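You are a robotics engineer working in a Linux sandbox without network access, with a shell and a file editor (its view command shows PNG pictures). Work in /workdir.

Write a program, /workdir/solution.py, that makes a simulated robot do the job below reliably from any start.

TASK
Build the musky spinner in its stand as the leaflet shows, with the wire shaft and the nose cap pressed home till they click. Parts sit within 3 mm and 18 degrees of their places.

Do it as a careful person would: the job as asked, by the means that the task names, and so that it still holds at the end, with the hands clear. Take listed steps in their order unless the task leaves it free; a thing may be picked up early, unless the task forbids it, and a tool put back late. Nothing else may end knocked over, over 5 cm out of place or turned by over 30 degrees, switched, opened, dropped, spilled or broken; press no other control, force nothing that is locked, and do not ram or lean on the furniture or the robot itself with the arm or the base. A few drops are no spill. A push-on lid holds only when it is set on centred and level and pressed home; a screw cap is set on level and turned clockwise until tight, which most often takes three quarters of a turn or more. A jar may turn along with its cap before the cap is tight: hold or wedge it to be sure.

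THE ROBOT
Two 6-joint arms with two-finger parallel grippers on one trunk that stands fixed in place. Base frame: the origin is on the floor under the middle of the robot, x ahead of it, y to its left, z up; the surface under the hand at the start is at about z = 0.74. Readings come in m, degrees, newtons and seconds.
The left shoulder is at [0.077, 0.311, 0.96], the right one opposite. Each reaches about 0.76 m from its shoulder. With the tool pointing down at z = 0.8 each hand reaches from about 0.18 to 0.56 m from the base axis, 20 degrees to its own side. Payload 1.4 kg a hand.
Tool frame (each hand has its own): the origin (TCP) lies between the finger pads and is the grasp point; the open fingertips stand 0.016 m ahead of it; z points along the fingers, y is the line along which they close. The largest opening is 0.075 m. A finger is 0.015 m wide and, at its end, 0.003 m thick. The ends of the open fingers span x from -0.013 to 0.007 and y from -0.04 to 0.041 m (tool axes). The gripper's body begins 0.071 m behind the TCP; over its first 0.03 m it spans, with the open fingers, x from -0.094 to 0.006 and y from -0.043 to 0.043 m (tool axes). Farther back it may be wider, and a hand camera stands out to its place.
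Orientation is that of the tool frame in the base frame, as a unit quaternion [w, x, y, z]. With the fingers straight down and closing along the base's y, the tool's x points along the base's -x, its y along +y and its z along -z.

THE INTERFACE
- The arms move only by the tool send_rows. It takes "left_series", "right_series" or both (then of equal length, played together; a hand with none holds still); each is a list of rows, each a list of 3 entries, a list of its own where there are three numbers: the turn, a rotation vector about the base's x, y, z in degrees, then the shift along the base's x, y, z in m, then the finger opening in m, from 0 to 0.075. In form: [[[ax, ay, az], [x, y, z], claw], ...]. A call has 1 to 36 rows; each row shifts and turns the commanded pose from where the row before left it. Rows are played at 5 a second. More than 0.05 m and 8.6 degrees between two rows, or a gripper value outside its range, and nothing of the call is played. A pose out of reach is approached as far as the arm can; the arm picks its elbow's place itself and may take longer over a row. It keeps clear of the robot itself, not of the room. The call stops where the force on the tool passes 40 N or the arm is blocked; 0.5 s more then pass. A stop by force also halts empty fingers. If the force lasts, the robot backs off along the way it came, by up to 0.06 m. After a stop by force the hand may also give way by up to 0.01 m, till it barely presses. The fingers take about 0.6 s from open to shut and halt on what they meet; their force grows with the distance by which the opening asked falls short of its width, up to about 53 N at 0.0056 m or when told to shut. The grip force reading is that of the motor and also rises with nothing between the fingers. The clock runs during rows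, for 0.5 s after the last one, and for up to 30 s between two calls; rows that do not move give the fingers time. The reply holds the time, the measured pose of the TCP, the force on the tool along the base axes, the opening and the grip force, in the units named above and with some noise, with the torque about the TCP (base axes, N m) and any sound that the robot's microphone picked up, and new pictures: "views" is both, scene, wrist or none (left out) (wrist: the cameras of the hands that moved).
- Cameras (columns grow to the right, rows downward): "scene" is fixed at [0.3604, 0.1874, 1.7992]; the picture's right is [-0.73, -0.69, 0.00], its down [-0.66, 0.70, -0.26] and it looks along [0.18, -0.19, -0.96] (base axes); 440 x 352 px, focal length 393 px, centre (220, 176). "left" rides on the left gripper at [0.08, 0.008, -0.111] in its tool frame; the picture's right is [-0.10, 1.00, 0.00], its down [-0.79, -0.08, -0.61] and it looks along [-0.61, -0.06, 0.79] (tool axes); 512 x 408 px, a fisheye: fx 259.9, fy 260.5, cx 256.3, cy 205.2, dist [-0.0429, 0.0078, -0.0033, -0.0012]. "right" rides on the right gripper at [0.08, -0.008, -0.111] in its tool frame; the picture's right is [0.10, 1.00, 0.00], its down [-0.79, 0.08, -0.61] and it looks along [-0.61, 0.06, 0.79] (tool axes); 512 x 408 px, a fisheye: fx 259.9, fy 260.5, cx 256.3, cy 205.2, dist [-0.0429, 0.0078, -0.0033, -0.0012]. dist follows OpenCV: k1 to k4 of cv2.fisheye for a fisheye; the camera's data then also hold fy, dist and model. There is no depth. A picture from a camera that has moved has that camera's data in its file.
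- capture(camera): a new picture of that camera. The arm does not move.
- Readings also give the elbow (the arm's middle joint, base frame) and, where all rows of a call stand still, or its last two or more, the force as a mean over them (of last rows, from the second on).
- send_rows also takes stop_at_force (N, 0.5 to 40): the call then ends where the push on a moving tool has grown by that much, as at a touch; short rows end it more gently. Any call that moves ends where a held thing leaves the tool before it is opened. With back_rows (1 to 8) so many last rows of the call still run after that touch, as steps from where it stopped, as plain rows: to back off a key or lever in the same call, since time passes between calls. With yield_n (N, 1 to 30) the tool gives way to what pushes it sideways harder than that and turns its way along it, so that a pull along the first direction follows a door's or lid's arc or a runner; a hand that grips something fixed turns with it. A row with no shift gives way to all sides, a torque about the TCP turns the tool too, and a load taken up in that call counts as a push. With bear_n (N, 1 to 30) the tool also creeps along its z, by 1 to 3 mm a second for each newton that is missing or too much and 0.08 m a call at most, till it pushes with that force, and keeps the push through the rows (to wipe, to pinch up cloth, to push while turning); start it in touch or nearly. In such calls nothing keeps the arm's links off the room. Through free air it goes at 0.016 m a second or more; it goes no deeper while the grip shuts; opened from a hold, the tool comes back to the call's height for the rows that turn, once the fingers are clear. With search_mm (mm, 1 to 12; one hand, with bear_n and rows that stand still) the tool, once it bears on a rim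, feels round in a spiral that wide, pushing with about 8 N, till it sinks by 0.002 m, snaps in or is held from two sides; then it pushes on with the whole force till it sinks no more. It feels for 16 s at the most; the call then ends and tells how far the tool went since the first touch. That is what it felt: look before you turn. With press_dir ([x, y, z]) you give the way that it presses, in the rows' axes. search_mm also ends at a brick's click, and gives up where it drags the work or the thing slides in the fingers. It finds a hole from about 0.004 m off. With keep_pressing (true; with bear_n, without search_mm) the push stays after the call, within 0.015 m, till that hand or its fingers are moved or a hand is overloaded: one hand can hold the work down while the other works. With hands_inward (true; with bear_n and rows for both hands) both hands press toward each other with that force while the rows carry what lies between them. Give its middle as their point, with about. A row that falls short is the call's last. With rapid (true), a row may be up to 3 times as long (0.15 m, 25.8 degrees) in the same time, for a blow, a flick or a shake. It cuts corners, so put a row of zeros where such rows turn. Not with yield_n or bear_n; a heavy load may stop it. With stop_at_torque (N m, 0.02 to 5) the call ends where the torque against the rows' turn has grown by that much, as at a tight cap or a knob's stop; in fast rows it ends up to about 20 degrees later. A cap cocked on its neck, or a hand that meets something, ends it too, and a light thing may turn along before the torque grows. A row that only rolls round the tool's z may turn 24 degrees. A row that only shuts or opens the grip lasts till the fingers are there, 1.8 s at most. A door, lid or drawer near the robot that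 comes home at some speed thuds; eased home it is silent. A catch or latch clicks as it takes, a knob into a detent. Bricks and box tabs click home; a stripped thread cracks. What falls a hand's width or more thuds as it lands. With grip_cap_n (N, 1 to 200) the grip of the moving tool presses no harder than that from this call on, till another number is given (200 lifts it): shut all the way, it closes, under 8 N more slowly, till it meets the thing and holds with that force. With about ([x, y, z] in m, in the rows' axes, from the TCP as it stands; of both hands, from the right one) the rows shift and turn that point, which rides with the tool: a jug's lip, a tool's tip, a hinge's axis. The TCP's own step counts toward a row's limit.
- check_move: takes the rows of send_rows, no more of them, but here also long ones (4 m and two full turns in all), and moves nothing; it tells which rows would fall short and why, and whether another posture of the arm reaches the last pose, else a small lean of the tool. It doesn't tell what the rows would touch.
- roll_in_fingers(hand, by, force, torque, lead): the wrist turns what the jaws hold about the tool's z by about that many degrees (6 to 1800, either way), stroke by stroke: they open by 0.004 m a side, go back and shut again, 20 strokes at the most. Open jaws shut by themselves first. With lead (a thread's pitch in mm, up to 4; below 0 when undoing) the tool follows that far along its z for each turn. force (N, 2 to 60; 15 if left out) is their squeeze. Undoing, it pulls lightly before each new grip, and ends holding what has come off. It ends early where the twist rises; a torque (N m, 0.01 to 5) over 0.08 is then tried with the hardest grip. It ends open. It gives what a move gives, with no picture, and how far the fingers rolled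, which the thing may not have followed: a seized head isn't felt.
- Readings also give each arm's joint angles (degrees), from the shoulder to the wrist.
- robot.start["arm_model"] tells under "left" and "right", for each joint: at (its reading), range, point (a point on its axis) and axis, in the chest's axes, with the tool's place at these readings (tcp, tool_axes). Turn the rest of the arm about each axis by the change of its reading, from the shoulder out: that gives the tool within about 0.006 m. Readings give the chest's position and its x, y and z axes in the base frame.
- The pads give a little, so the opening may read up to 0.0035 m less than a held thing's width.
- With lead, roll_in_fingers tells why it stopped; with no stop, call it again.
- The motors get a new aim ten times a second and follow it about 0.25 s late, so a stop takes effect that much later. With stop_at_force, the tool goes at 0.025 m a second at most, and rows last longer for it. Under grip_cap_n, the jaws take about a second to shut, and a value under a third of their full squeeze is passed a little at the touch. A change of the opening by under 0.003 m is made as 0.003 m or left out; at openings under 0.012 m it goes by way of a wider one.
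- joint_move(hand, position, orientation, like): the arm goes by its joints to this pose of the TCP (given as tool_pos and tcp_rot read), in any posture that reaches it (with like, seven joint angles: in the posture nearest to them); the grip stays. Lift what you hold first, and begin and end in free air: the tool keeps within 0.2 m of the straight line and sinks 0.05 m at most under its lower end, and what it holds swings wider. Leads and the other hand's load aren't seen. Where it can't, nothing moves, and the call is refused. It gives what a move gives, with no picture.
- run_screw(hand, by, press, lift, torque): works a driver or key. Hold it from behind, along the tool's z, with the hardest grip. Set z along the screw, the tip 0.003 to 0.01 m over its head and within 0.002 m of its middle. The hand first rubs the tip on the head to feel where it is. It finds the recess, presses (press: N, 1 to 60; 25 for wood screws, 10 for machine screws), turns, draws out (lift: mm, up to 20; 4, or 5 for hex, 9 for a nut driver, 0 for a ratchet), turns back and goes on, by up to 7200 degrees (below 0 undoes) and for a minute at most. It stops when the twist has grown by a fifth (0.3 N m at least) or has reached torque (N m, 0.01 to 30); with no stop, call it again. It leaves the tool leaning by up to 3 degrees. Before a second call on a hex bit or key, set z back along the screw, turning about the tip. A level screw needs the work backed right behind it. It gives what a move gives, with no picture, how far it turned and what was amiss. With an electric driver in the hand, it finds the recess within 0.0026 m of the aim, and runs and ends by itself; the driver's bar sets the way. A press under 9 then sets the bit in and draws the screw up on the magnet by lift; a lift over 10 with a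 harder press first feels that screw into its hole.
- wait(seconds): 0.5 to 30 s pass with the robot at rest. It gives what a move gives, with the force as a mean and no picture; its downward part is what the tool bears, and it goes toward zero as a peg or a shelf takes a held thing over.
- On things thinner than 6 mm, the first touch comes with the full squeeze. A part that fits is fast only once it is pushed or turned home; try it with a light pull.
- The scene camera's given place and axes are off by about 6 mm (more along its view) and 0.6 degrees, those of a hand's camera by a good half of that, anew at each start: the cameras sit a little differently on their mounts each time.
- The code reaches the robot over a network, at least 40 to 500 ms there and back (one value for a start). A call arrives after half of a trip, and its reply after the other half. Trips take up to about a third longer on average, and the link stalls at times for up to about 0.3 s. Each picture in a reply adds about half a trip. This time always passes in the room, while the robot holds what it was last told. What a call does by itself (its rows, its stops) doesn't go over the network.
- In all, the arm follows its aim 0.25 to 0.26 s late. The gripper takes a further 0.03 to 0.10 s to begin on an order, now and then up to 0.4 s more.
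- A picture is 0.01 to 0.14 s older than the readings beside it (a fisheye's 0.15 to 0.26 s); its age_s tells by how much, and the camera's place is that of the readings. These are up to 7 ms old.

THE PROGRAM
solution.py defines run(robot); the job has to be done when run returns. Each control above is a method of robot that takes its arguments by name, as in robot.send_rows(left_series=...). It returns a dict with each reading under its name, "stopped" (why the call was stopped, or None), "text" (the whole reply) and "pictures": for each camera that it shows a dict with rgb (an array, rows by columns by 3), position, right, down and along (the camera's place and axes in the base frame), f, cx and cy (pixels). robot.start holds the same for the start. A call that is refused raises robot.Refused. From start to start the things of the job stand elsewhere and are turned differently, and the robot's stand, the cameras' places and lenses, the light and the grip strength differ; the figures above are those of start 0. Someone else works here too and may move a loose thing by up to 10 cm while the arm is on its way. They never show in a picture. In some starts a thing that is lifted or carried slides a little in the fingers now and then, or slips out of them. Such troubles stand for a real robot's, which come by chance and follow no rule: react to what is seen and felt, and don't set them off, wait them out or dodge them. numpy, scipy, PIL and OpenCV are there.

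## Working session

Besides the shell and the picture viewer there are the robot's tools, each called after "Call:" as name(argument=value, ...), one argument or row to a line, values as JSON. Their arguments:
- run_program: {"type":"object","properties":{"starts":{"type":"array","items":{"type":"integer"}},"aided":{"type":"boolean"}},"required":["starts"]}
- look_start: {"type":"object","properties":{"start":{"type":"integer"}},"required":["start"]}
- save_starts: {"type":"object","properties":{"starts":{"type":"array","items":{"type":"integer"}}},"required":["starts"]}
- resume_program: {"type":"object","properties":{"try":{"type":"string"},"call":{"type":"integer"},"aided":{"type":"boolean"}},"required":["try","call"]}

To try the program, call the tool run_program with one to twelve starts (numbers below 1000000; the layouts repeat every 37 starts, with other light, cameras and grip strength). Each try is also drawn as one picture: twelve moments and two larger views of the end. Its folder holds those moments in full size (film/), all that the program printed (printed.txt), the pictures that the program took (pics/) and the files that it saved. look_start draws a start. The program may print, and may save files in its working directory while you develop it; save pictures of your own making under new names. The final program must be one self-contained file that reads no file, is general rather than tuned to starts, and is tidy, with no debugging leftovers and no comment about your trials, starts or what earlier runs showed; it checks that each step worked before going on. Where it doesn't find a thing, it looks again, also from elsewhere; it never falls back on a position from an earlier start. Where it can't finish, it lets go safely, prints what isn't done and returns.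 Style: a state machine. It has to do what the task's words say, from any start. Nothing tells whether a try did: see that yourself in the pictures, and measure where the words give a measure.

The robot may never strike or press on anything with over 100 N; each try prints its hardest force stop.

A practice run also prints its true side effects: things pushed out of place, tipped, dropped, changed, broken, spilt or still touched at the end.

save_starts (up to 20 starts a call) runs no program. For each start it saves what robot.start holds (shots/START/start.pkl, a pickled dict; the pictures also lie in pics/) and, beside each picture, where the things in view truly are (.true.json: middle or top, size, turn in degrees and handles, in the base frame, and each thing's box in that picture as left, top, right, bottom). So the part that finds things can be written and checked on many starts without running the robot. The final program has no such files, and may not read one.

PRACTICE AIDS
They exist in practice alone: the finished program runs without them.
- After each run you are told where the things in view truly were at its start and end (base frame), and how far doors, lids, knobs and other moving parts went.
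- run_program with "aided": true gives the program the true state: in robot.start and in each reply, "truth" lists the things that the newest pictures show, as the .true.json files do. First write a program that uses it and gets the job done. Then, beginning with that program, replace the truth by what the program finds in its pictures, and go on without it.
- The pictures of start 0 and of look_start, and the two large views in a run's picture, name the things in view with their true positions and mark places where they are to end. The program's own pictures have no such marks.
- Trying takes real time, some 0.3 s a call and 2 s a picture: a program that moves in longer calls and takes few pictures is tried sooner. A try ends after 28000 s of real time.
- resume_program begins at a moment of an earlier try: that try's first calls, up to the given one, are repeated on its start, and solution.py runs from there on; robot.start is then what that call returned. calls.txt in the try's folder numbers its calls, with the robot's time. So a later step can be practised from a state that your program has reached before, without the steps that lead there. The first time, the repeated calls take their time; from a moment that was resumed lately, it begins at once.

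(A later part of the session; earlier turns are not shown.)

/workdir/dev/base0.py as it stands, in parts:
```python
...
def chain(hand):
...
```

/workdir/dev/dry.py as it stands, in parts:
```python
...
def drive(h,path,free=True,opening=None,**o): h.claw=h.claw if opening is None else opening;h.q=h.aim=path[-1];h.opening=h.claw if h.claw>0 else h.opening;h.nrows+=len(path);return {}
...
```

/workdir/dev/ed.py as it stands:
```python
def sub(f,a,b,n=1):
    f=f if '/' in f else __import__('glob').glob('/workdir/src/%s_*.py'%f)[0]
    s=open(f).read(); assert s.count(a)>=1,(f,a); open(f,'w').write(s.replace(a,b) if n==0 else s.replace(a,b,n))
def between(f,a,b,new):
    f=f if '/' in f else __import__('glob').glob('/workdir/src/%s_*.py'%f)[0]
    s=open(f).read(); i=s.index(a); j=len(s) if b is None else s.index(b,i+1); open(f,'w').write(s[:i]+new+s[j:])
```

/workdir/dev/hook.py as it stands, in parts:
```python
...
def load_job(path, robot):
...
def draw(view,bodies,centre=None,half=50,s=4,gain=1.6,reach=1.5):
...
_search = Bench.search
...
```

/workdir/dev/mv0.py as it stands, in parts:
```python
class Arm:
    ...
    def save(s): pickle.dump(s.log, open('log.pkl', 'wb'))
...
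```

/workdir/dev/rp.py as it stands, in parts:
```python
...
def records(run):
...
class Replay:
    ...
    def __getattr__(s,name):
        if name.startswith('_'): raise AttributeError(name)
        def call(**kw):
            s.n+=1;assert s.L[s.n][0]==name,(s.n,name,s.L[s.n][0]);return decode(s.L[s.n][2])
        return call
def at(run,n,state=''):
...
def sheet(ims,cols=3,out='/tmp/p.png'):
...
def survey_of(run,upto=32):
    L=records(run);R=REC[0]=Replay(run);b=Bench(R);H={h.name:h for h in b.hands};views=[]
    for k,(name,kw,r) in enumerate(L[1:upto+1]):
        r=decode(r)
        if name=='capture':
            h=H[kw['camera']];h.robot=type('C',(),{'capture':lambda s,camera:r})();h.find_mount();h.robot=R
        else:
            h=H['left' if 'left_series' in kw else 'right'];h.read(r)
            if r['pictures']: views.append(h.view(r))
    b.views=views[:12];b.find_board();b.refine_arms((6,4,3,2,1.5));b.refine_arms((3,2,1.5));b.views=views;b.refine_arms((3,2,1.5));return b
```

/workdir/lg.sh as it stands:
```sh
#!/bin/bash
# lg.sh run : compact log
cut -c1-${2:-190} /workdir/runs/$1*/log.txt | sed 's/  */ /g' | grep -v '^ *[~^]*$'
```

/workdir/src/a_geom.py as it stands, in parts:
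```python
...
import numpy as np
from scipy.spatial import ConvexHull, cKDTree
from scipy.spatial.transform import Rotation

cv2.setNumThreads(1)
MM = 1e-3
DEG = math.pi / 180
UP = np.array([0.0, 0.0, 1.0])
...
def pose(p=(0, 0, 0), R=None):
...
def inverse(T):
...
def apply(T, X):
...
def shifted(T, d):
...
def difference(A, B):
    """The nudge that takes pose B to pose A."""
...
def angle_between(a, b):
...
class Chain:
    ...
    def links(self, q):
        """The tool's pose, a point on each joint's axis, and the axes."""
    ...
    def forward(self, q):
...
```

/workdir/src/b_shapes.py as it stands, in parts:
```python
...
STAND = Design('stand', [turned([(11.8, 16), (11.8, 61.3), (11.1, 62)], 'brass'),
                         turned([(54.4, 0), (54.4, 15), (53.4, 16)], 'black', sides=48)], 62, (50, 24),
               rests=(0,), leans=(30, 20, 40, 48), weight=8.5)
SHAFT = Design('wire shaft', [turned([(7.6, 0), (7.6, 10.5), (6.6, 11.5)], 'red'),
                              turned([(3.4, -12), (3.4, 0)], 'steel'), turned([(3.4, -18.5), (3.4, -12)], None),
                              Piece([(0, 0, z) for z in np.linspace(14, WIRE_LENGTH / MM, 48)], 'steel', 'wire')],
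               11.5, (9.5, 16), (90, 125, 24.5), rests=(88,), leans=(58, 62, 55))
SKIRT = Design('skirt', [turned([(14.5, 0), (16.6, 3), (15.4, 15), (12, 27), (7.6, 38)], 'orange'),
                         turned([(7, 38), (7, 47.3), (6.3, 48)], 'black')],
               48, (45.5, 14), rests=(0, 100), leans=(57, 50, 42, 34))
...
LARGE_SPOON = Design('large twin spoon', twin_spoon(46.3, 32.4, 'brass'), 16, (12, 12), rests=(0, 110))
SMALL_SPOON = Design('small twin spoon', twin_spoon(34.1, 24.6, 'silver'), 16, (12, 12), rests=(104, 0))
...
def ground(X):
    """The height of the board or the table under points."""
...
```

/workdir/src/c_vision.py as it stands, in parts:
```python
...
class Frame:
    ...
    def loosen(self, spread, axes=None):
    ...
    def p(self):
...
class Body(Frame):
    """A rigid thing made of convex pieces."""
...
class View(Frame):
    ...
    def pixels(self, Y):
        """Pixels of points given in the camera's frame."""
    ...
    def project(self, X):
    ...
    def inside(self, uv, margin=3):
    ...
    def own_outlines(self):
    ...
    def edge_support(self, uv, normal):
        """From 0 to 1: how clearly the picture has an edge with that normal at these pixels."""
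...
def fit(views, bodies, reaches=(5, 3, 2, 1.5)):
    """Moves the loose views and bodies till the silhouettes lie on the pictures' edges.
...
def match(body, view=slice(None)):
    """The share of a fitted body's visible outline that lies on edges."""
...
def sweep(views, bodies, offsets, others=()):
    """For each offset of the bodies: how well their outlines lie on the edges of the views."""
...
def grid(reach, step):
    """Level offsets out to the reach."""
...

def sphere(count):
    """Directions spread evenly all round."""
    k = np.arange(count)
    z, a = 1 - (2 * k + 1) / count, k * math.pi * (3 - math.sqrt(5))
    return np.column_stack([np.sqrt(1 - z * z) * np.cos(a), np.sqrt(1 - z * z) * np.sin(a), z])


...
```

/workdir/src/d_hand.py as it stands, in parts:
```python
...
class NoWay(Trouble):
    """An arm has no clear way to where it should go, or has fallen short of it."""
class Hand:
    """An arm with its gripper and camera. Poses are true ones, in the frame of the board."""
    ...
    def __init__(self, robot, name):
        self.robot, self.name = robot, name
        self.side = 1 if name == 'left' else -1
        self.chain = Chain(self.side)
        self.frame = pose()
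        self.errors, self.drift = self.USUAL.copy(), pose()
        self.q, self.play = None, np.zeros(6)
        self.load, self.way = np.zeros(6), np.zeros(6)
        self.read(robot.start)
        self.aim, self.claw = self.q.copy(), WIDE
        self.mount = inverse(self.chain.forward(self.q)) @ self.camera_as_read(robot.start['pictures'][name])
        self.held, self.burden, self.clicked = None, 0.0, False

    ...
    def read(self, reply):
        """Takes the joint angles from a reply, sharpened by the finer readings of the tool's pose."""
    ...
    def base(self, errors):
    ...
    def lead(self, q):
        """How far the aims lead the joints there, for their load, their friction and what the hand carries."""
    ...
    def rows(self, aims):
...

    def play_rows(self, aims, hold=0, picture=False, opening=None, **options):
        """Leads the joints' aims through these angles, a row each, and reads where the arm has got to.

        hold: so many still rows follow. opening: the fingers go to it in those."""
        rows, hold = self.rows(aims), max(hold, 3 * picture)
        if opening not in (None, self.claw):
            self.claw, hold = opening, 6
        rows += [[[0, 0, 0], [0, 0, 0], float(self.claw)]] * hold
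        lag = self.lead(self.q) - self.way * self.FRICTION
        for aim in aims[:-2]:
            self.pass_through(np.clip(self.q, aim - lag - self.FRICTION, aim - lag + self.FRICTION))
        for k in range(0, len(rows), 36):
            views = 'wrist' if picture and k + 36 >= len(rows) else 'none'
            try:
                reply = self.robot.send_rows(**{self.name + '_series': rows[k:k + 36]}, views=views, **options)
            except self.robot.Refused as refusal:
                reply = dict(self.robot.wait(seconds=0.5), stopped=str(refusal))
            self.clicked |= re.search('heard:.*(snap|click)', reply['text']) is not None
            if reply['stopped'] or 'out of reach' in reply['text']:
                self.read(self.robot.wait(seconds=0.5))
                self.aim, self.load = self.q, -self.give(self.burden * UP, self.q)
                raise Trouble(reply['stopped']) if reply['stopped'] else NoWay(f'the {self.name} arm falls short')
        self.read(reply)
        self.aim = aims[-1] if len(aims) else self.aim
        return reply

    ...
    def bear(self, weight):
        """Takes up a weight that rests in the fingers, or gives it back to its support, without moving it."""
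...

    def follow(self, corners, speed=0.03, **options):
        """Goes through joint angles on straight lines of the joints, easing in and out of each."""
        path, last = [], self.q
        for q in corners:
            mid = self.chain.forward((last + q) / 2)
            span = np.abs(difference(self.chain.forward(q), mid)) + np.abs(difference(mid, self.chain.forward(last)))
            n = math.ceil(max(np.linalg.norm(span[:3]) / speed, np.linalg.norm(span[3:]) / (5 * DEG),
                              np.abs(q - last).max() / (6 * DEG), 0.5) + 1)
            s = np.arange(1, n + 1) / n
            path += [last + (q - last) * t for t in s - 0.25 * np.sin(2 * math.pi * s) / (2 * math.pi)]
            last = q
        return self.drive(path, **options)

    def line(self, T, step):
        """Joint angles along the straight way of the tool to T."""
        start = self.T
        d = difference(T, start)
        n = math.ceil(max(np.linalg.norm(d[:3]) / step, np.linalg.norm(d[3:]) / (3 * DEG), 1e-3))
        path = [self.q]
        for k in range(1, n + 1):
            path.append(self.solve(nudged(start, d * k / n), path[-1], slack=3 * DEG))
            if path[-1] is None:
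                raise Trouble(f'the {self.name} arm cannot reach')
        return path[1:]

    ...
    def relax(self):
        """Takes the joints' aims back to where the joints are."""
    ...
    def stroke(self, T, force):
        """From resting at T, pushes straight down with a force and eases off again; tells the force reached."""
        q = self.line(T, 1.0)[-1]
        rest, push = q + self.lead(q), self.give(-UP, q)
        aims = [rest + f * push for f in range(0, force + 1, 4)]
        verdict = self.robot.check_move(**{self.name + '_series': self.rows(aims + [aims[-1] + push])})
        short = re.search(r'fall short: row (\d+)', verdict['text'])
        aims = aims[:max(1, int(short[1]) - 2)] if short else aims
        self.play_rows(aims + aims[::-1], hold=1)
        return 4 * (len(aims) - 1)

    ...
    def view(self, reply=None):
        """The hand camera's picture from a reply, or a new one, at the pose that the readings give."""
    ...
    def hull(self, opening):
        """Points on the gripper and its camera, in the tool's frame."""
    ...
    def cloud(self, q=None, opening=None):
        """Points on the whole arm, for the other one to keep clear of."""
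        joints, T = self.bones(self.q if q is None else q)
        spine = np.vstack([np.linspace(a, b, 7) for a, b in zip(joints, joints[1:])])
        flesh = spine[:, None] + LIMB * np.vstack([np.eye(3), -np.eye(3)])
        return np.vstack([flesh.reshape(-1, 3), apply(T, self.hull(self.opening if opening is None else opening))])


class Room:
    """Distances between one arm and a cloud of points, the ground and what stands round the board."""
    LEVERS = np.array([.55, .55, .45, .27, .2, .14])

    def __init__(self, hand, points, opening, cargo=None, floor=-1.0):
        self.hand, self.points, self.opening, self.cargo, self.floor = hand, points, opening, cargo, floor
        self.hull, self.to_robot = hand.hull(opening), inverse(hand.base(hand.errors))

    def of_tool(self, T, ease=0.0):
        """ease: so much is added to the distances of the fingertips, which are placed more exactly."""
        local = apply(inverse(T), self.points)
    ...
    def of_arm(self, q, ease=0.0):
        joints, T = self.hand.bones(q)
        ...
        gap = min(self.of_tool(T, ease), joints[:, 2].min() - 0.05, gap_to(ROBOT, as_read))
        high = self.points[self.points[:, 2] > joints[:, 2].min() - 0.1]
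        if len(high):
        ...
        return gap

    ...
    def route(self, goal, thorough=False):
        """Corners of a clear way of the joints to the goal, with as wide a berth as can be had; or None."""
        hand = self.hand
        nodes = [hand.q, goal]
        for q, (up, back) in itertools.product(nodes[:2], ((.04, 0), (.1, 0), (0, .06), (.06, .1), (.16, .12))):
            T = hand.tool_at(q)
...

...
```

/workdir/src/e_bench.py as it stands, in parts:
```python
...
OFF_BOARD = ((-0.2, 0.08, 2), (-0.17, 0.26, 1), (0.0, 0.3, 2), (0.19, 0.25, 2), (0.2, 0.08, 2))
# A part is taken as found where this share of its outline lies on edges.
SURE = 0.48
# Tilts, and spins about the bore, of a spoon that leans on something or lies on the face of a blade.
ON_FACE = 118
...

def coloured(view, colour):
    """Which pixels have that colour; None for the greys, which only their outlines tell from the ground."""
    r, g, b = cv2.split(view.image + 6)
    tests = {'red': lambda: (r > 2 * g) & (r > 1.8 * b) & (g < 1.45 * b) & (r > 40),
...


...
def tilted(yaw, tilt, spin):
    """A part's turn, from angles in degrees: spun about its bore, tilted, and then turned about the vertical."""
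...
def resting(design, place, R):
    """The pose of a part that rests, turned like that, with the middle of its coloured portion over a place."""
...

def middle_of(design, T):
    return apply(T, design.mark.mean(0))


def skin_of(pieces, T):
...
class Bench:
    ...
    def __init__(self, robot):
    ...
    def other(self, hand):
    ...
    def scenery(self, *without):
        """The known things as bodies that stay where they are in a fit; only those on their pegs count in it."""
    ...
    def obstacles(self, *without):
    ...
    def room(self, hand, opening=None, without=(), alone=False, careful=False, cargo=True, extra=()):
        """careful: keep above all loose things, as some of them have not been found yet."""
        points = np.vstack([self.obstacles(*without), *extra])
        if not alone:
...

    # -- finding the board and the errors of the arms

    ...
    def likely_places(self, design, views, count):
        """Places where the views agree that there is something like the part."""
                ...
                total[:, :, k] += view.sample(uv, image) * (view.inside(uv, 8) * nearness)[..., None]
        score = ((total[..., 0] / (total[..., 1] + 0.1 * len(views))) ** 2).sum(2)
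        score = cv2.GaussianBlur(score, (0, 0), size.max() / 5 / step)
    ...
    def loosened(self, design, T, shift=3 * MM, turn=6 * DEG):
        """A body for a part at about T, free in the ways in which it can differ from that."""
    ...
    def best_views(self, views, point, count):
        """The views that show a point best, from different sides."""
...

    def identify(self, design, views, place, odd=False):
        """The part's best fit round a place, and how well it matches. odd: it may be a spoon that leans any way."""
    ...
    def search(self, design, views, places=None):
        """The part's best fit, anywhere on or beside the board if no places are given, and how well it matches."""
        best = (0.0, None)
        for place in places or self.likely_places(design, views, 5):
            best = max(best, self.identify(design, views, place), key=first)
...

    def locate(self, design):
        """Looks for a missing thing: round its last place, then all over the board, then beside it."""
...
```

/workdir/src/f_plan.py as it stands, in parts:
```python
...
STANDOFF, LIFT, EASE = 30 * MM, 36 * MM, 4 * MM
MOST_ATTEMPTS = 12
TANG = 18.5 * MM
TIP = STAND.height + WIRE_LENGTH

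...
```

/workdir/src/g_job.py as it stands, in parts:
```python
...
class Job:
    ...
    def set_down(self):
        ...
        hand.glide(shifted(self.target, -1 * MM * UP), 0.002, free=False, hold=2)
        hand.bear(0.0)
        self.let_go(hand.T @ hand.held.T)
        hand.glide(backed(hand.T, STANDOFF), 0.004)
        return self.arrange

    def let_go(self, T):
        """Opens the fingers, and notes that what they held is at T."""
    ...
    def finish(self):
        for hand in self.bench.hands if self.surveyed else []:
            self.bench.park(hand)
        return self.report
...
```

```bash
cd /workdir/dev && cat > q5.py <<'EOF'
from rp import *
for run,n in [('025_start1',29),('029_start10',202),('032_start22',189),('032_start22',265),('032_start28',29),('032_start28',47),('032_start31',136),('032_start34',326)]:
    L=records(run);R=Replay(run);H=[Hand(R,'left'),Hand(R,'right')]
    r=[r for _,_,r in L if r['n']==n+1][0]
    S=[];G=[]
    for h in H:
        h.read(r);T,p,_=h.chain.links(h.q);S.append([np.linspace(a,b,20) for a,b in zip(p[1:],p[2:])]);G.append((apply(T,h.hull(h.opening)),h.hull(h.opening)))
    D=np.array([[np.linalg.norm(a[:,None]-b,axis=2).min() for b in S[1]] for a in S[0]])
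    out=[]
    for k in (0,1):
        d=np.array([np.linalg.norm(G[k][0][:,None]-s,axis=2).min(1) for s in S[1-k]]);i,j=np.unravel_index(d.argmin(),d.shape);out.append('hull%d-link%d %.0f at %s'%(k,i,d.min()*1e3,(G[k][1][j]*1e3).round()))
    print(run,n,'links %.0f'%(D.min()*1e3),np.unravel_index(D.argmin(),D.shape)[0],np.unravel_index(D.argmin(),D.shape)[1],out,'hh %.0f'%(cKDTree(G[0][0]).query(G[1][0])[0].min()*1e3))
for run,ns in [('032_start36',(314,315,316)),('032_start21',(66,67,68,69))]:
    for name,kw,r in records(run):
        if r['n'] in ns: print(run,r['n'],name,[k for k in kw],r['left_joint angles'],r['right_joint angles'])
EOF
python q5.py | cut -c1-220
```

```text
025_start1 29 links 110 2 2 ['hull0-link3 95 at [-94.   8. -72.]', 'hull1-link3 96 at [  87.    5. -132.]'] hh 9
029_start10 202 links 180 2 3 ['hull0-link3 169 at [ -94.  -46. -102.]', 'hull1-link2 63 at [ 7. 19.  7.]'] hh 40
032_start22 189 links 153 2 3 ['hull0-link3 146 at [ -94.  -10. -102.]', 'hull1-link2 62 at [ -2.  41. -52.]'] hh 23
032_start22 265 links 191 2 3 ['hull0-link3 201 at [ -78.   25. -145.]', 'hull1-link2 70 at [ 7. 44. -4.]'] hh 76
032_start28 29 links 101 2 2 ['hull0-link3 64 at [-94. -22. -63.]', 'hull1-link3 89 at [ -10.   34. -145.]'] hh 8
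032_start28 47 links 103 2 2 ['hull0-link3 66 at [-94. -22. -63.]', 'hull1-link3 89 at [ -10.   34. -145.]'] hh 9
032_start31 136 links 141 3 2 ['hull0-link2 49 at [  75.  -13. -110.]', 'hull1-link3 154 at [ -78.   -7. -145.]'] hh 31
032_start34 326 links 172 2 3 ['hull0-link3 187 at [ -78.  -16. -145.]', 'hull1-link2 63 at [  87.    5. -106.]'] hh 57
032_start36 314 send_rows ['right_series', 'views'] [-11.7, -6.9, 0.0, 103.1, 48.4, 90.4, 0.6] [40.6, 63.9, 0.0, 38.5, 35.9, 79.6, -12.2]
032_start36 315 wait ['seconds'] [-11.7, -6.9, 0.0, 103.2, 48.4, 90.4, 0.6] [40.6, 64.0, 0.0, 38.5, 35.9, 79.6, -12.3]
032_start36 316 wait ['seconds'] [-11.8, -6.9, 0.0, 103.2, 48.4, 90.4, 0.6] [40.6, 64.0, 0.0, 38.5, 35.9, 79.6, -12.3]
032_start21 66 send_rows ['left_series', 'views'] [29.3, 30.3, 0.0, 97.8, 24.3, 94.3, 6.1] [-11.8, -4.4, 0.0, 99.4, 50.0, 89.9, 0.0]
032_start21 67 send_rows ['left_series', 'views', 'grip_cap_n'] [29.3, 30.3, 0.0, 98.2, 24.2, 94.3, 6.1] [-11.8, -4.4, 0.0, 99.4, 50.0, 89.9, 0.0]
032_start21 68 wait ['seconds'] [29.3, 30.3, 0.0, 98.2, 24.2, 94.3, 6.1] [-11.8, -4.4, 0.0, 99.4, 50.0, 89.9, 0.0]
032_start21 69 wait ['seconds'] [29.3, 30.3, 0.0, 98.2, 24.2, 94.3, 6.1] [-11.8, -4.4, 0.0, 99.4, 50.0, 89.9, 0.0]
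```

```bash
cd /workdir/dev && cat > _e.py <<'EOF'
from ed import *
sub('a',"from scipy.spatial import ConvexHull, cKDTree\n","from scipy.spatial import ConvexHull, cKDTree\nfrom scipy.spatial.distance import cdist\n")
sub('d','''    def play_rows(self, aims''','''    def paced(self, aims):
        """The aims, with more put in wherever a step is too long for a row."""
        steps = []
        for a, b in zip([self.aim] + list(aims), aims):
            d = difference(self.chain.forward(b), self.chain.forward(a))
            count = math.ceil(max(np.linalg.norm(d[:3]) / 0.045, np.linalg.norm(d[3:]) / (8 * DEG), 1))
            steps += list(np.linspace(a, b, count + 1)[1:])
        return steps

    def first_short(self, aims):
        """The index of the first of these aims that the robot would refuse to reach, or None."""
        verdict = self.robot.check_move(**{self.name + '_series': self.rows(aims)})
        short = re.search(r'fall short: row (\\d+)', verdict['text'])
        return short and int(short[1]) - 1

    def play_rows(self, aims''')
sub('d',"rows, hold = self.rows(aims), max","rows, hold = self.rows(self.paced(aims)), max")
between('d','    def follow(self','    def line(self','''    def eased(self, corners, speed):
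        """A path through joint angles on straight lines of the joints, easing in and out of each."""
        path, last = [], self.q
        for q in corners:
            mid = self.chain.forward((last + q) / 2)
            span = np.abs(difference(self.chain.forward(q), mid)) + np.abs(difference(mid, self.chain.forward(last)))
            n = math.ceil(max(np.linalg.norm(span[:3]) / speed, np.linalg.norm(span[3:]) / (5 * DEG),
                              np.abs(q - last).max() / (6 * DEG), 0.5) + 1)
            s = np.arange(1, n + 1) / n
            path += [last + (q - last) * t for t in s - 0.25 * np.sin(2 * math.pi * s) / (2 * math.pi)]
            last = q
        return path

    def follow(self, corners, speed=0.03, **options):
        path = self.eased(corners, speed)
        self.trail = (self.trail + [self.q] + corners[:-1])[-6:]
        return self.drive(path, **options)

    def allowed(self, corners):
        """Whether the robot's own care for its arms lets this one go that way."""
        path = self.eased(corners, 0.035)
        return self.first_short([q + self.lead(q) for q in path[::-1 - (len(path) - 1) // 36][::-1]]) is None

''')
between('d',"        verdict = self.robot.check_move(**{self.name + '_series': self.rows(aims + [aims[-1] + push])})","        self.play_rows(aims + aims[::-1]",'''        short = self.first_short(aims + [aims[-1] + push])
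        aims = aims if short is None else aims[:max(1, short - 1)]
''')
sub('d',"self.held, self.burden, self.clicked = None, 0.0, False","self.held, self.burden, self.clicked, self.trail = None, 0.0, False, []")
sub('d','''class Room:''','''    def balls(self, q, hull):
        """Centres and radii of balls that cover the arm where the robot itself takes it to be."""
        T, joints, _ = self.chain.links(q)
        spine = np.vstack([np.linspace(a, b, 7) for a, b in zip(joints[1:], joints[2:])])
        return np.vstack([spine, apply(T, hull[::5])]), np.repeat([0.062, 0.0], [len(spine), len(hull[::5])])


class Room:''')
sub('d',"else opening))])\n\n\n    def balls","else opening))])\n\n    def balls")
sub('d',"def __init__(self, hand, points, opening, cargo=None, floor=-1.0):","def __init__(self, hand, points, opening, cargo=None, floor=-1.0, other=None):")
sub('d',"inverse(hand.base(hand.errors))\n\n    def of_tool","inverse(hand.base(hand.errors))\n        self.rival = other and other.balls(other.q, other.hull(other.opening))\n\n    def of_tool")
sub('d',"        high = self.points[self.points","""        if self.rival:
            centres, radii = self.hand.balls(q, self.hull)
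            gap = min(gap, (cdist(centres, self.rival[0]) - radii[:, None] - self.rival[1]).min())
        high = self.points[self.points""")
sub('d',"        nodes = [hand.q, goal]\n","        nodes = [hand.q, goal] + hand.trail * thorough\n")
between('e','        points = np.vstack([self.obstacles(*without), *extra])','    # -- finding the board','''        points, other = np.vstack([self.obstacles(*without), *extra]), None if alone else self.other(hand)
        if other:
            points = np.vstack([points, other.cloud()])
            if other.held:
                points = np.vstack([points, skin_of(other.held.pieces, other.T @ other.held.T)])
        load = skin_of(hand.held.pieces, hand.held.T) if hand.held and cargo else None
        return Room(hand, points, hand.opening if opening is None else opening, load, 0.065 if careful else -1.0, other)

    def travel(self, hand, goal, opening=None, speed=0.035, **options):
        """Takes a hand to joint angles by a clear way, parking the other one if that is in the way.

        The fingers narrow to the opening before the way, or widen to it after."""
        hand.drift, pause = pose(), []
        if opening is not None and opening < hand.claw:
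            hand.claw, pause = opening, [hand.q]
        for attempt in range(3):
            room = self.room(hand, hand.claw or hand.opening, careful=bool(self.missing))
            way = room.route(goal, thorough=attempt > 0) if room.of_arm(goal) > 2 * MM else None
            if way and (attempt or hand.allowed(way)):
                with contextlib.suppress(NoWay):
                    return hand.follow(pause + way, speed, opening=opening, **options)
                pause = []
            self.park(self.other(hand)) or self.park(hand)
        raise NoWay(f'no clear way for the {hand.name} hand')

    def park(self, hand):
        """Takes a hand up to its own side, and tells whether there was a way."""
        hand.drift = pose()
        if np.abs(hand.q - PARKED).max() < 5 * DEG:
            return True
        way = self.room(hand).route(PARKED, thorough=True)
        if way and hand.allowed(way):
            hand.follow(way, 0.035)
            return True
        return False

''')
sub('e',"            self.park(self.other(hand)) or self.park(hand)\n","            if not self.park(self.other(hand)) and self.park(hand):\n                self.park(self.other(hand))\n")
sub('e',"# A part is taken as found","PARKED = np.radians([-12, -5, 100, 50, 90, 0])\n# A part is taken as found")
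sub('g','''        for hand in self.bench.hands if self.surveyed else []:
            self.bench.park(hand)''','''        for hand in 2 * self.bench.hands if self.surveyed else []:
            self.bench.park(hand)''')
sub('g','''            hand.bear(0.0)
            self.let_go(hand.T @ hand.held.T)
            bench.lose''','''            self.let_go(hand.T @ hand.held.T)
            hand.relax()
            bench.lose''')
EOF
python _e.py; cat pack.py; ls ../runs/032_start36/fits | head -20; python pack.py 032_start36 31 33 82 85
```

```text
import sys,glob
from PIL import Image,ImageDraw
# pack.py run n1 n2 ... : packs overlay pictures into /tmp/p.png
run=sys.argv[1];fs=[f for n in sys.argv[2:] for f in sorted(glob.glob(f'/workdir/runs/{run}*/fits/{int(n):03d}_*'))]
ims=[Image.open(f) for f in fs];W=1500;x=y=h=0;pos=[]
for i in ims:
    if x+i.width>W: x=0;y+=h+3;h=0
    pos.append((x,y));x+=i.width+3;h=max(h,i.height)
out=Image.new('RGB',(max(p[0]+i.width for p,i in zip(pos,ims)),y+h))
for f,i,p in zip(fs,ims,pos): out.paste(i,p);ImageDraw.Draw(out).text((p[0]+3,p[1]+2),f.split('/')[-1][:-4],fill=(255,255,0))
out.save('/tmp/p.png')
031_search_large.png
031_search_skirt.png
031_search_stand.png
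033_search_large.png
046_search_large.png
048_search_large.png
067_search_large.png
069_search_large.png
082_search_large.png
085_search_large.png
104_search_large.png
107_search_large.png
125_search_large.png
128_search_large.png
147_search_large.png
150_search_large.png
163_search_large.png
166_search_large.png
185_search_large.png
188_search_large.png
```

View /tmp/p.png

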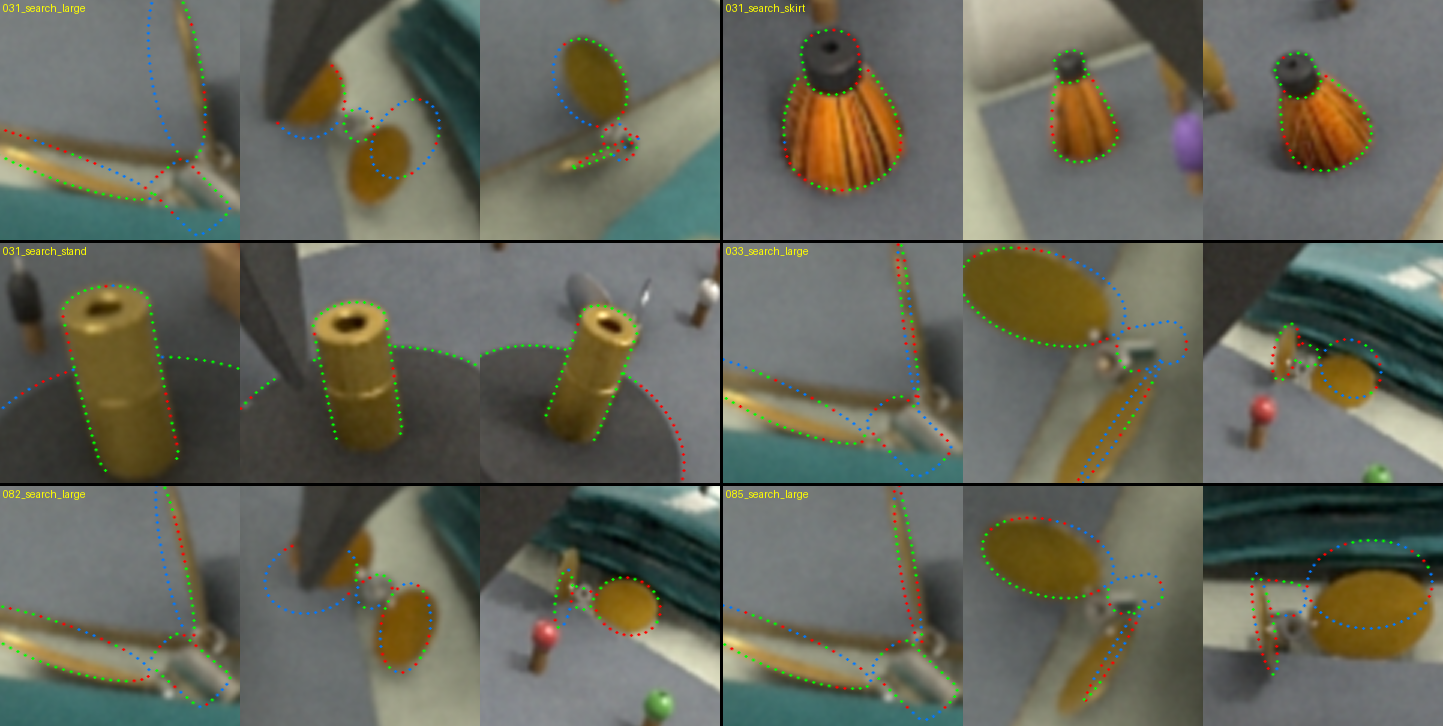

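```bash
cd /workdir/dev && ../lg.sh 032_start39 150 | grep -E "spoon" | grep -E "search|TROUBLE|measure|fetch" | sed -n '1,2p;8,30p'; ../lg.sh 032_start28 150 | grep -E "large" | grep -E "search|TROUBLE|measure|fetch" | sed -n '1,3p;12,20p'
```

```text
 [31] search large twin spoon 0.85 24 [ 107.29 -243.94 18.61] tilt 1
 [31] search small twin spoon 0.63 24 [ 163. -119.47 3.36] tilt 98
 [278] search large twin spoon 0.94 2 [ 139.06 -218.18 15.15] tilt 110
 [281] measure large twin spoon 0.90(133)/0.88(95) [ 147.67 -204.58 9.57] tilt 108 [-0.31 0.36 0.1 0.61 -1.11 1.34]
[281] t=785 cpu=126 fetch large twin spoon right SHIFT lean 124 cost 3.1 q [24. 58. 60. 34. 95. -3.]
 [301] search large twin spoon 0.83 2 [ 49.05 -145.64 15.95] tilt 111
 [301] measure large twin spoon 0.84(134)/0.82(140) [ 52.26 -130.11 9.95] tilt 111 [ 0.47 -1.22 -0.98 -0.75 -0.01 0.39]
[301] t=849 cpu=137 fetch large twin spoon left SHIFT lean 68 cost 3.4 q [ 24. 61. 60. 30. 51. -38.]
 [318] measure large twin spoon 0.81(143)/0.73(143) [-6.7 73.86 10.06] tilt 111 [-0.86 -0.34 -2.3 2.2 -0.56 1.09]
[318] t=906 cpu=143 fetch large twin spoon left SHIFT lean 100 cost 1.9 q [ 3. 54. 71. 59. 81. 59.]
 [334] measure large twin spoon 0.86(143)/0.81(144) [23.34 58.71 9.93] tilt 109 [ 0.35 0.28 -0.73 0.17 -0.41 0.02]
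[334] t=960 cpu=145 fetch large twin spoon left lean 90 cost 3.5 q [ 2. 70. 43. 76. 74. 56.]
 [432] search small twin spoon 0.37 2 [ 152.67 -132.55 12.58] tilt 102
 [432] measure small twin spoon 0.48(101)/0.25(82) [ 157.71 -122.05 10.14] tilt 102 [-0.98 -0.64 0.56 1.37 -2.1 -1.33]
[432] t=1193 cpu=171 fetch small twin spoon right SHIFT lean 137 cost 3.9 q [ 26. 55. 84. -12. 80. -8.]
 [433] TROUBLE the small twin spoon is not where it was
 [435] search small twin spoon 0.56 2 [ 167.24 -113.92 1.26] tilt 107
 [439] search small twin spoon 0.55 4 [ 162.46 -120.31 2.7 ] tilt 101
 [443] search small twin spoon 0.39 2 [ 156.38 -128.65 12.31] tilt 42
 [443] measure small twin spoon 0.48(91)/0.27(76) [ 150.3 -133.73 21.18] tilt 42 [ 0.52 0.35 -0.43 -3.23 1.46 -0.53]
[443] t=1276 cpu=205 fetch small twin spoon left SHIFT lean 56 cost 8.6 q [ 24. 68. 52. 14. 73. -19.]
 [445] TROUBLE the small twin spoon is not where it was
 [451] search small twin spoon 0.57 2 [ 162.4 -117.42 3.46] tilt 99
 [454] search small twin spoon 0.55 4 [ 162.95 -117.71 2.44] tilt 98
 [457] search small twin spoon 0.36 2 [ 158.16 -136.29 11.87] tilt 89
 [33] search large twin spoon 0.40 24 [ 25.21 -260.65 16.69] tilt 70
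 [36] search large twin spoon 0.37 26 [ 41.48 -271.92 16.63] tilt 109
 [51] search large twin spoon 0.45 38 [ 65.87 -250.76 15.18] tilt 110
 [119] search large twin spoon 0.48 34 [ 42.01 -274.31 7.18] tilt 106
 [360] search large twin spoon 0.46 2 [ 40.86 -278.89 15.14] tilt 88
 [360] measure large twin spoon 0.54(124)/0.38(123) [ 57.28 -283.03 15.73] tilt 88 [ 0.65 1.35 -0.47 6.13 -3.87 3.99]
 [360] TROUBLE the large twin spoon is not where it was
 [362] search large twin spoon 0.50 2 [ 39.66 -265.27 14.57] tilt 107
 [366] search large twin spoon 0.47 4 [ 66.05 -250.92 15.06] tilt 110
 [378] search large twin spoon 0.49 16 [ 41.75 -274.39 7.44] tilt 107
 [381] search large twin spoon 0.47 18 [ 41.36 -274.47 7.64] tilt 107
 [401] search large twin spoon 0.47 36 [ 41.36 -274.47 7.64] tilt 107
```

```bash
cd /workdir/dev && cat > pk2.py <<'EOF'
import sys,glob
from PIL import Image,ImageDraw
fs=[f for a in sys.argv[1:] for f in sorted(glob.glob('/workdir/runs/%s/fits/%03d_%s*'%(a.split(':')[0],int(a.split(':')[1]),(a.split(':')+[''])[2])))]
ims=[Image.open(f) for f in fs];W=1500;x=y=h=0;pos=[]
for i in ims:
    if x+i.width>W: x=0;y+=h+3;h=0
    pos.append((x,y));x+=i.width+3;h=max(h,i.height)
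out=Image.new('RGB',(max(p[0]+i.width for p,i in zip(pos,ims)),y+h))
for f,i,p in zip(fs,ims,pos): out.paste(i,p);ImageDraw.Draw(out).text((p[0]+3,p[1]+2),f.split('/')[-3][4:]+' '+f.split('/')[-1][:-4],fill=(255,255,0))
out.save('/tmp/p.png')
EOF
python pk2.py 032_start39:31:search_small 032_start39:439 032_start39:432:m 032_start39:443:m 032_start34:34 032_start34:128 032_start28:119:search_l 032_start28:366
```

```text
(no output)
```

View /tmp/p.png

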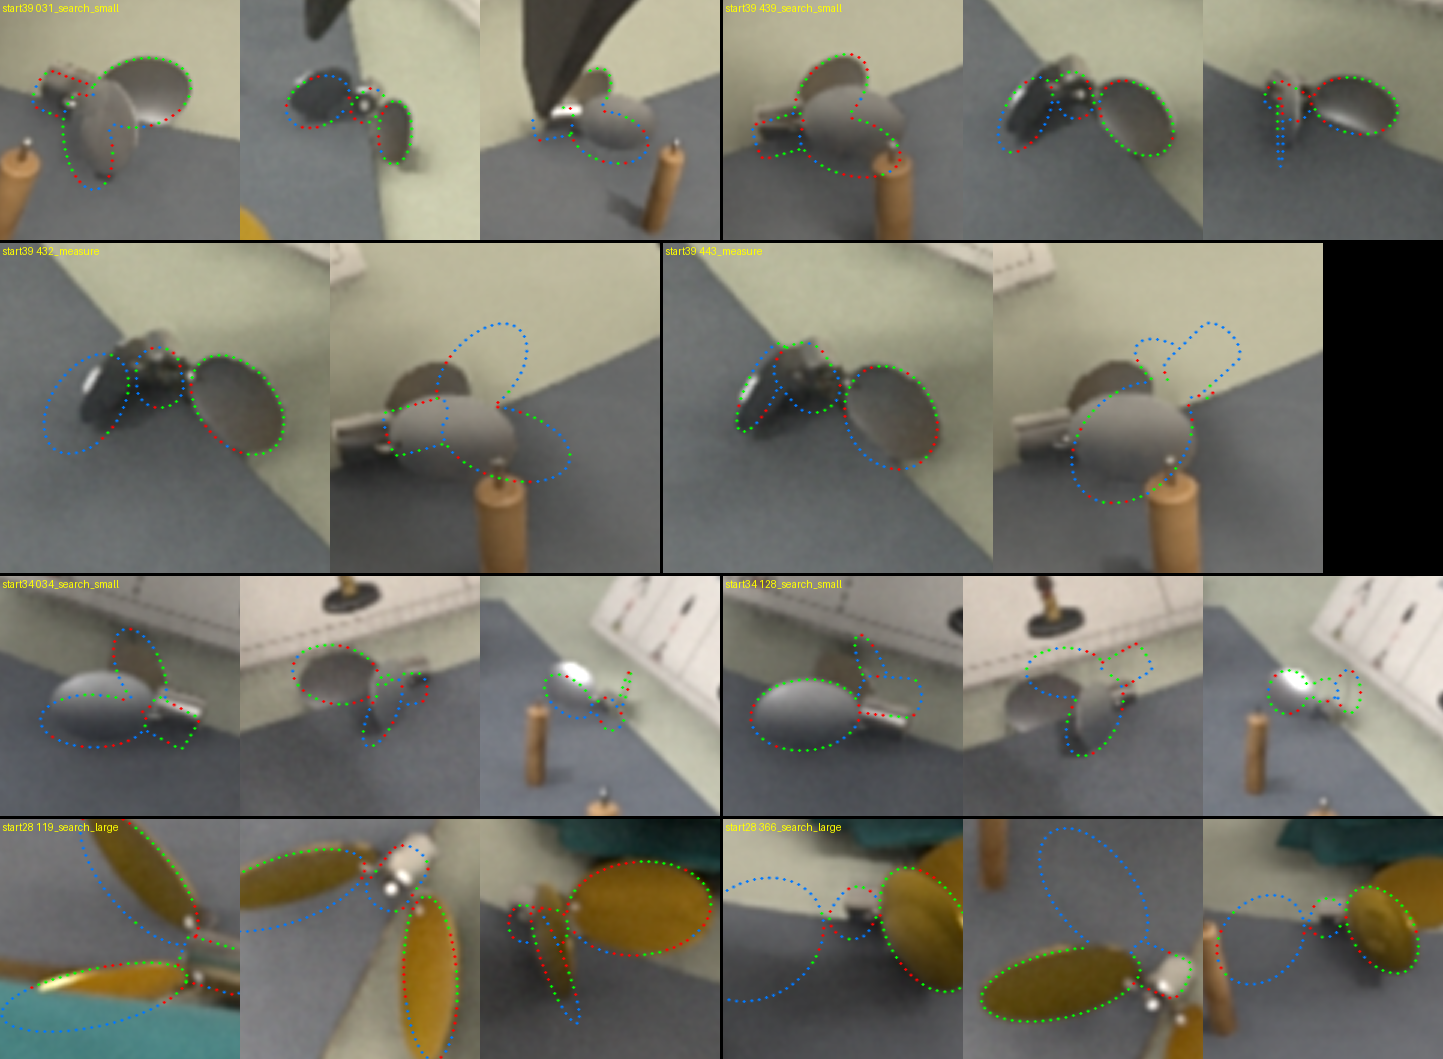

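```bash
cd /workdir/dev && cat > _e.py <<'EOF'
from ed import *
between('c','def sphere(count)',None,'''class EdgeMap:
    """For the pixels round a point of a view, and eight directions: how well an edge near them supports an outline."""
    HALF = 110

    def __init__(self, view, point):
        self.view, self.corner = view, np.round(view.project(point)) - self.HALF
        uv = np.dstack(np.meshgrid(*[np.arange(2 * self.HALF + 1.0)] * 2)) + self.corner
        self.blind = (~view.inside(uv)).astype(np.uint8)
        for o in view.own_outlines():
            cv2.fillPoly(self.blind, [np.round(o.polygon - self.corner).astype(np.int32)], 1)
        self.blind = cv2.dilate(self.blind, np.ones((7, 7))) > 0
        self.sharp = [view.edge_support(uv, np.array([-math.sin(a), math.cos(a)])) for a in np.arange(8) * math.pi / 8]
        self.spread = None

    def widen(self, width):
        """Lets the edges count out to about this many pixels."""
        disc = cv2.getStructuringElement(cv2.MORPH_ELLIPSE, (2 * (width // 2) + 1,) * 2)
        maps = [np.sqrt(cv2.GaussianBlur(cv2.dilate(m, disc), (0, 0), 0.5 * width + 0.1)) for m in self.sharp]
        self.spread = np.where(self.blind, np.mean(maps) + 0.1, maps)

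    def score(self, loops):
        """The mean support of closed curves, whose points run along the last axis but one."""
        uv = self.view.project(loops) - self.corner
        along = np.roll(uv, 1, -2) - np.roll(uv, -1, -2)
        direction = np.round(np.arctan2(along[..., 1], along[..., 0]) * 8 / math.pi).astype(int) % 8
        u, v = np.moveaxis(np.clip(uv + 0.5, 0, 2 * self.HALF).astype(int), -1, 0)
        return self.spread[direction, v, u].mean(-1)
''')
sub('e','''def middle_of(''','''def spoon_poses(design, views, place, count=6):
    """Different poses of a spoon round a place, lying in any way, that lay the rims of its blades on edges.

    Many poses are drawn at random; in each round the best are kept and improved by ever smaller changes."""
    random, maps, centre = np.random.default_rng(0), [EdgeMap(v, place) for v in views], design.mark.mean(0)
    rims = np.vstack([blade.points[:32:2] for blade in design.pieces[1:]]) - centre
    hull = np.vstack([rims, design.pieces[0].points[::8] - centre])
    R = Rotation.from_quat(random.normal(size=(30000, 1, 4))[:, 0]).as_matrix()[:, None]
    p = place + random.normal(size=(30000, 1, 3)) * 0.011
    for keep, width, step in ((900, 5, 3), (500, 4, 2.5), (300, 3, 2), (200, 3, 1.5), (120, 2, 1.2), (80, 2, 0.8),
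                              (50, 1, 0.6), (50, 1, 0.4)):
        X = p[:, :, None] + hull @ R.swapaxes(2, 3)
        sunk = (ground(X) - X[..., 2]).max(2)
        lift = (sunk if p.shape[1] == 1 else np.maximum(0, sunk - 1.5 * MM))[..., None] * UP
        p, loops = p + lift, (X + lift[:, :, None])[:, :, :len(rims)].reshape(*sunk.shape, 2, -1, 3)
        for edges in maps:
            edges.widen(width)
        blades = sum(edges.score(loops) for edges in maps)
        score = blades.sum(2) + blades.min(2)
        rows = np.argsort(-score.max(1))[:keep]
        R, p = R[rows, score.argmax(1)[rows]], p[rows, score.argmax(1)[rows]]
        change = random.normal(size=(keep, 9000 // keep, 6)) * step * np.repeat([0.7 * MM, 2.5 * DEG], 3)
        change[:, 0] = 0
        turns = Rotation.from_rotvec(change[..., 3:].reshape(-1, 3)).as_matrix().reshape(keep, -1, 3, 3)
        R, p = turns @ R[:, None], p[:, None] + change[..., :3]
    poses = []
    for turn, middle in zip(R[:, 0], p[:, 0]):
        T = pose(middle - turn @ centre, turn)
        if all(np.linalg.norm(T[:3, 3] - P[:3, 3]) > 5 * MM or abs(T[:3, 0] @ P[:3, 0]) < 0.97 for P in poses):
            poses.append(T)
    return poses[:count]


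def middle_of(''')
sub('e',"random.normal(size=(30000, 1, 4))[:, 0]","random.normal(size=(30000, 4))")
between('e','    def identify(self','    def locate(self','''    def guesses(self, design, views, place, others):
        """Poses of a part round a place that are worth fitting."""
        if design.bladed:
            return spoon_poses(design, views, place)
        offsets, guesses = grid(0.024, 0.002), []
        if design.seat is not None and np.linalg.norm((design.seat - place)[:2]) < 0.025:
            guesses.append((1.0, pose(design.seat)))
        for tilt in design.rests:
            for yaw in range(0, 360, 3 if design is SHAFT else 12) if tilt else [0]:
                T = resting(design, place, tilted(yaw, tilt, 0))
                score = sweep(views[:3], [Body(design.pieces, T)], offsets, others)
                guesses.append((score.max(), shifted(T, offsets[score.argmax()])))
        return [T for _, T in sorted(guesses, key=first)[-3:]]

    def identify(self, design, views, place):
        """The part's best fit round a place, and how well it matches."""
        views, best = self.best_views(views, place, 4), (0.0, None)
        others = [Body([p for p in b.pieces if np.linalg.norm(apply(b.T, p.points.mean(0)) - place) < 0.15],
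                       b.T, weight=0) for b in self.scenery(design)]
        for T in self.guesses(design, views, place, others) if views else []:
            body = self.loosened(design, T, 4 * MM, 8 * DEG)
            fit(views, [body] + others, (4, 3))
            fit([copy.copy(v).loosen([0.5 * MM] * 3 + [0.1 * DEG] * 3) for v in views], [body] + others, (3, 2, 1.5))
            best = max(best, (match(body), body), key=first)
        return best

    def search(self, design, views, places=None):
        """The part's best fit, anywhere on or beside the board if no places are given, and how well it matches."""
        best = (0.0, None)
        for place in places or self.likely_places(design, views, 5 if views else 0):
            best = max(best, self.identify(design, views, place), key=first)
            if best[0] > 0.65:
                break
        return best

''')
between('e','# Tilts, and spins about','\n\ndef coloured','')
sub('f',"MOST_ATTEMPTS = 12\n","MOST_ATTEMPTS = 12\nON_FACE = 118\n")
sub('e',"/ (total[..., 1] + 0.1 * len(views)))","/ (total[..., 1] + 0.1 * len(views) + 1e-6))")
sub('e',"(design, views, 5 if views else 0)","(design, views, 5)")
EOF
git -C /workdir status >/dev/null 2>&1 || true; mkdir -p old; cp ../src/c_vision.py old/c_vision_bore.py; cp ../src/e_bench.py old/e_bench_v032.py; python _e.py; sed -n 1,14p ../src/e_bench.py
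python - <<'EOF'
from ed import *
sub('/workdir/dev/rp.py',"        def call(**kw):\n            s.n+=1;","        def call(**kw):\n            if name=='check_move' and s.L[s.n+1][0]!=name: return {'text':''}\n            s.n+=1;")
sub('/workdir/dev/rp.py',"        if name=='capture':","        if name in ('check_move','wait'): continue\n        if name=='capture':")
EOF
cat > sv.py <<'EOF'
"""caches surveys: python sv.py run..."""
from rp import *
def survey(run):
    f=f'/tmp/sv_{run}.pkl'
    if not os.path.exists(f):
        n=min(int(os.path.basename(x)[:3]) for x in glob.glob(f'/workdir/runs/{run}/states/*_find.pkl'))
        b=survey_of(run,n)
        with open(f,'wb') as o: _Pick_(o).dump(b)
    return load_job(f,None)
import rp;_Pick_=rp._Pick
if __name__=='__main__':
    for run in sys.argv[1:]:
        b=survey(run);REC[0]=type('R',(),{'n':0})();ims=[]
        for d in (STAND,SKIRT,LARGE_SPOON,SMALL_SPOON):
            t=time.time();q,x=rp._search(b,d,b.views);b.place(d,x.T)
            if d.bladed:
                print(run,d.name[:5],'%.2f'%q,middle_of(d,x.T)*1e3,'tilt %.0f roll %.0f'%(angle_between(x.T[:3,2],UP)/DEG,np.degrees(np.arcsin(x.T[2,0]))),'%.1fs'%(time.time()-t),flush=True)
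                ims+=[draw(v,[x],middle_of(d,x.T),42,2) for v in b.best_views(b.views,x.p,3)]
        sheet(ims,6,f'/tmp/sv_{run}.png')
EOF
sed -i 's/    def __getattr__(s,name):\n        if name.startswith/&/' rp.py
(python sv.py 032_start36 032_start39 > /tmp/a.txt 2>&1 &  python sv.py 032_start28 032_start34 > /tmp/b.txt 2>&1; wait); cat /tmp/a.txt /tmp/b.txt | tail -20
```

```text
# ---------------------------------------------------------------- what is where

# Places to look at, mirrored for the right hand, and from how many sides.
ON_BOARD = ((-0.09, 0.19, 1), (0.09, 0.22, 2), (0.11, 0.03, 2), (-0.07, 0.03, 1))
OFF_BOARD = ((-0.2, 0.08, 2), (-0.17, 0.26, 1), (0.0, 0.3, 2), (0.19, 0.25, 2), (0.2, 0.08, 2))
PARKED = np.radians([-12, -5, 100, 50, 90, 0])
# A part is taken as found where this share of its outline lies on edges.
SURE = 0.48


def coloured(view, colour):
    """Which pixels have that colour; None for the greys, which only their outlines tell from the ground."""
032_start36 large 0.72 [  -7.12 -283.29   10.96] tilt 115 roll -19 4.3s
032_start36 small 0.66 [ 17.18 -81.96  11.79] tilt 105 roll 3 4.9s
032_start39 large 0.85 [ 107.33 -244.01   18.67] tilt 1 roll -0 3.5s
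032_start39 small 0.76 [ 163.08 -121.52    6.36] tilt 92 roll 17 3.3s
032_start28 large 0.73 [  42.31 -274.45   10.03] tilt 100 roll -13 4.3s
032_start28 small 0.67 [  -5.13 -170.47   11.77] tilt 97 roll -1 4.5s
032_start34 large 0.84 [-118.45 -217.7    15.23] tilt 104 roll 1 4.1s
032_start34 small 0.70 [161.75  -1.86   6.59] tilt 92 roll 16 6.0s
```

```bash
cd /workdir/dev && A=$(ls ../runs | grep -E '^(029|032)' | grep -vE '032_start(36|39|28|34)'); L1=$(echo "$A" | awk 'NR%2'); L2=$(echo "$A" | awk 'NR%2==0'); (python sv.py $L1 > /tmp/a.txt 2>&1 &  python sv.py $L2 > /tmp/b.txt 2>&1; wait); cat /tmp/a.txt /tmp/b.txt | sed 's/  */ /g' | paste - - | cut -c5-170; python -c "
from PIL import Image
ims=[Image.open(f'/tmp/sv_032_start{k}.png') for k in (36,39,28,34)]
o=Image.new('RGB',(ims[0].width,sum(i.height for i in ims)))
for k,i in enumerate(ims): o.paste(i,(0,k*i.height))
o.save('/tmp/p.png')"
```

```text
start10 large 0.80 [ 30.03 -221.99 18.9 ] tilt 1 roll -0 3.0s	029_start10 small 0.57 [ -14.75 -112.55 11.67] tilt 105 roll -1 11.5s
start12 large 0.70 [ 116.54 -274.29 11.92] tilt 100 roll 12 2.2s	029_start12 small 0.68 [ 17.74 -140.58 12.61] tilt 106 roll 3 8.0s
start14 large 0.91 [ 59.44 -254.44 18.44] tilt 1 roll 0 2.3s	029_start14 small 0.73 [ 14.57 -97.38 12.06] tilt 99 roll -0 2.4s
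start17 large 0.87 [-126.86 45.45 18.7 ] tilt 1 roll 0 2.5s	029_start17 small 0.76 [185.92 151.86 8.7 ] tilt 119 roll 60 2.5s
start20 large 0.90 [ 126.37 -230.08 18.4 ] tilt 0 roll -0 2.6s	032_start20 small 0.70 [ 24.86 -71.22 11.42] tilt 101 roll -1 2.4s
start22 large 0.83 [-162.49 33.77 10.9 ] tilt 102 roll 15 2.2s	032_start22 small 0.65 [18.17 32.33 12.6 ] tilt 106 roll 1 10.1s
start31 large 0.90 [ 135.79 -190.21 18.14] tilt 0 roll 0 3.4s	032_start31 small 0.70 [111.73 169.73 13.02] tilt 108 roll -3 4.7s
start48 large 0.83 [ 94.4 -232.51 18.31] tilt 5 roll -0 2.9s	032_start48 small 0.82 [191.16 22.61 5.33] tilt 109 roll 11 3.3s
start11 large 0.89 [ 94.21 -232.51 18.51] tilt 4 roll -0 3.6s	029_start11 small 0.81 [191.12 22.59 5.49] tilt 110 roll 11 3.9s
start13 large 0.86 [ 118.05 -215.88 18.61] tilt 0 roll -0 2.2s	029_start13 small 0.70 [85.52 21.14 11.36] tilt 102 roll -3 2.4s
start15 large 0.85 [ 74.41 -256.8 18.41] tilt 0 roll -0 2.3s	029_start15 small 0.62 [ 56.89 -118.44 11.57] tilt 106 roll 0 12.0s
start9 large 0.87 [ 77.36 -169.27 15.71] tilt 108 roll 1 2.2s	029_start9 small 0.79 [123.5 -46.01 10.76] tilt 101 roll -2 2.3s
start21 large 0.91 [ 167.44 -254.81 14.09] tilt 8 roll 8 2.2s	032_start21 small 0.75 [-32.73 73.99 11.64] tilt 105 roll 1 2.4s
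start25 large 0.83 [ 165.61 -205.82 10.18] tilt 100 roll 15 2.1s	032_start25 small 0.73 [89.14 47.38 11.87] tilt 102 roll 1 2.4s
start35 large 0.91 [ 146.05 -213.29 18.85] tilt 0 roll 0 1.9s	032_start35 small 0.69 [56.38 43.8 12.14] tilt 105 roll -2 10.8s
start54 large 0.83 [-126.78 45.78 18.56] tilt 1 roll -0 2.8s	032_start54 small 0.63 [185.82 151.49 8.45] tilt 119 roll -61 14.9s
```

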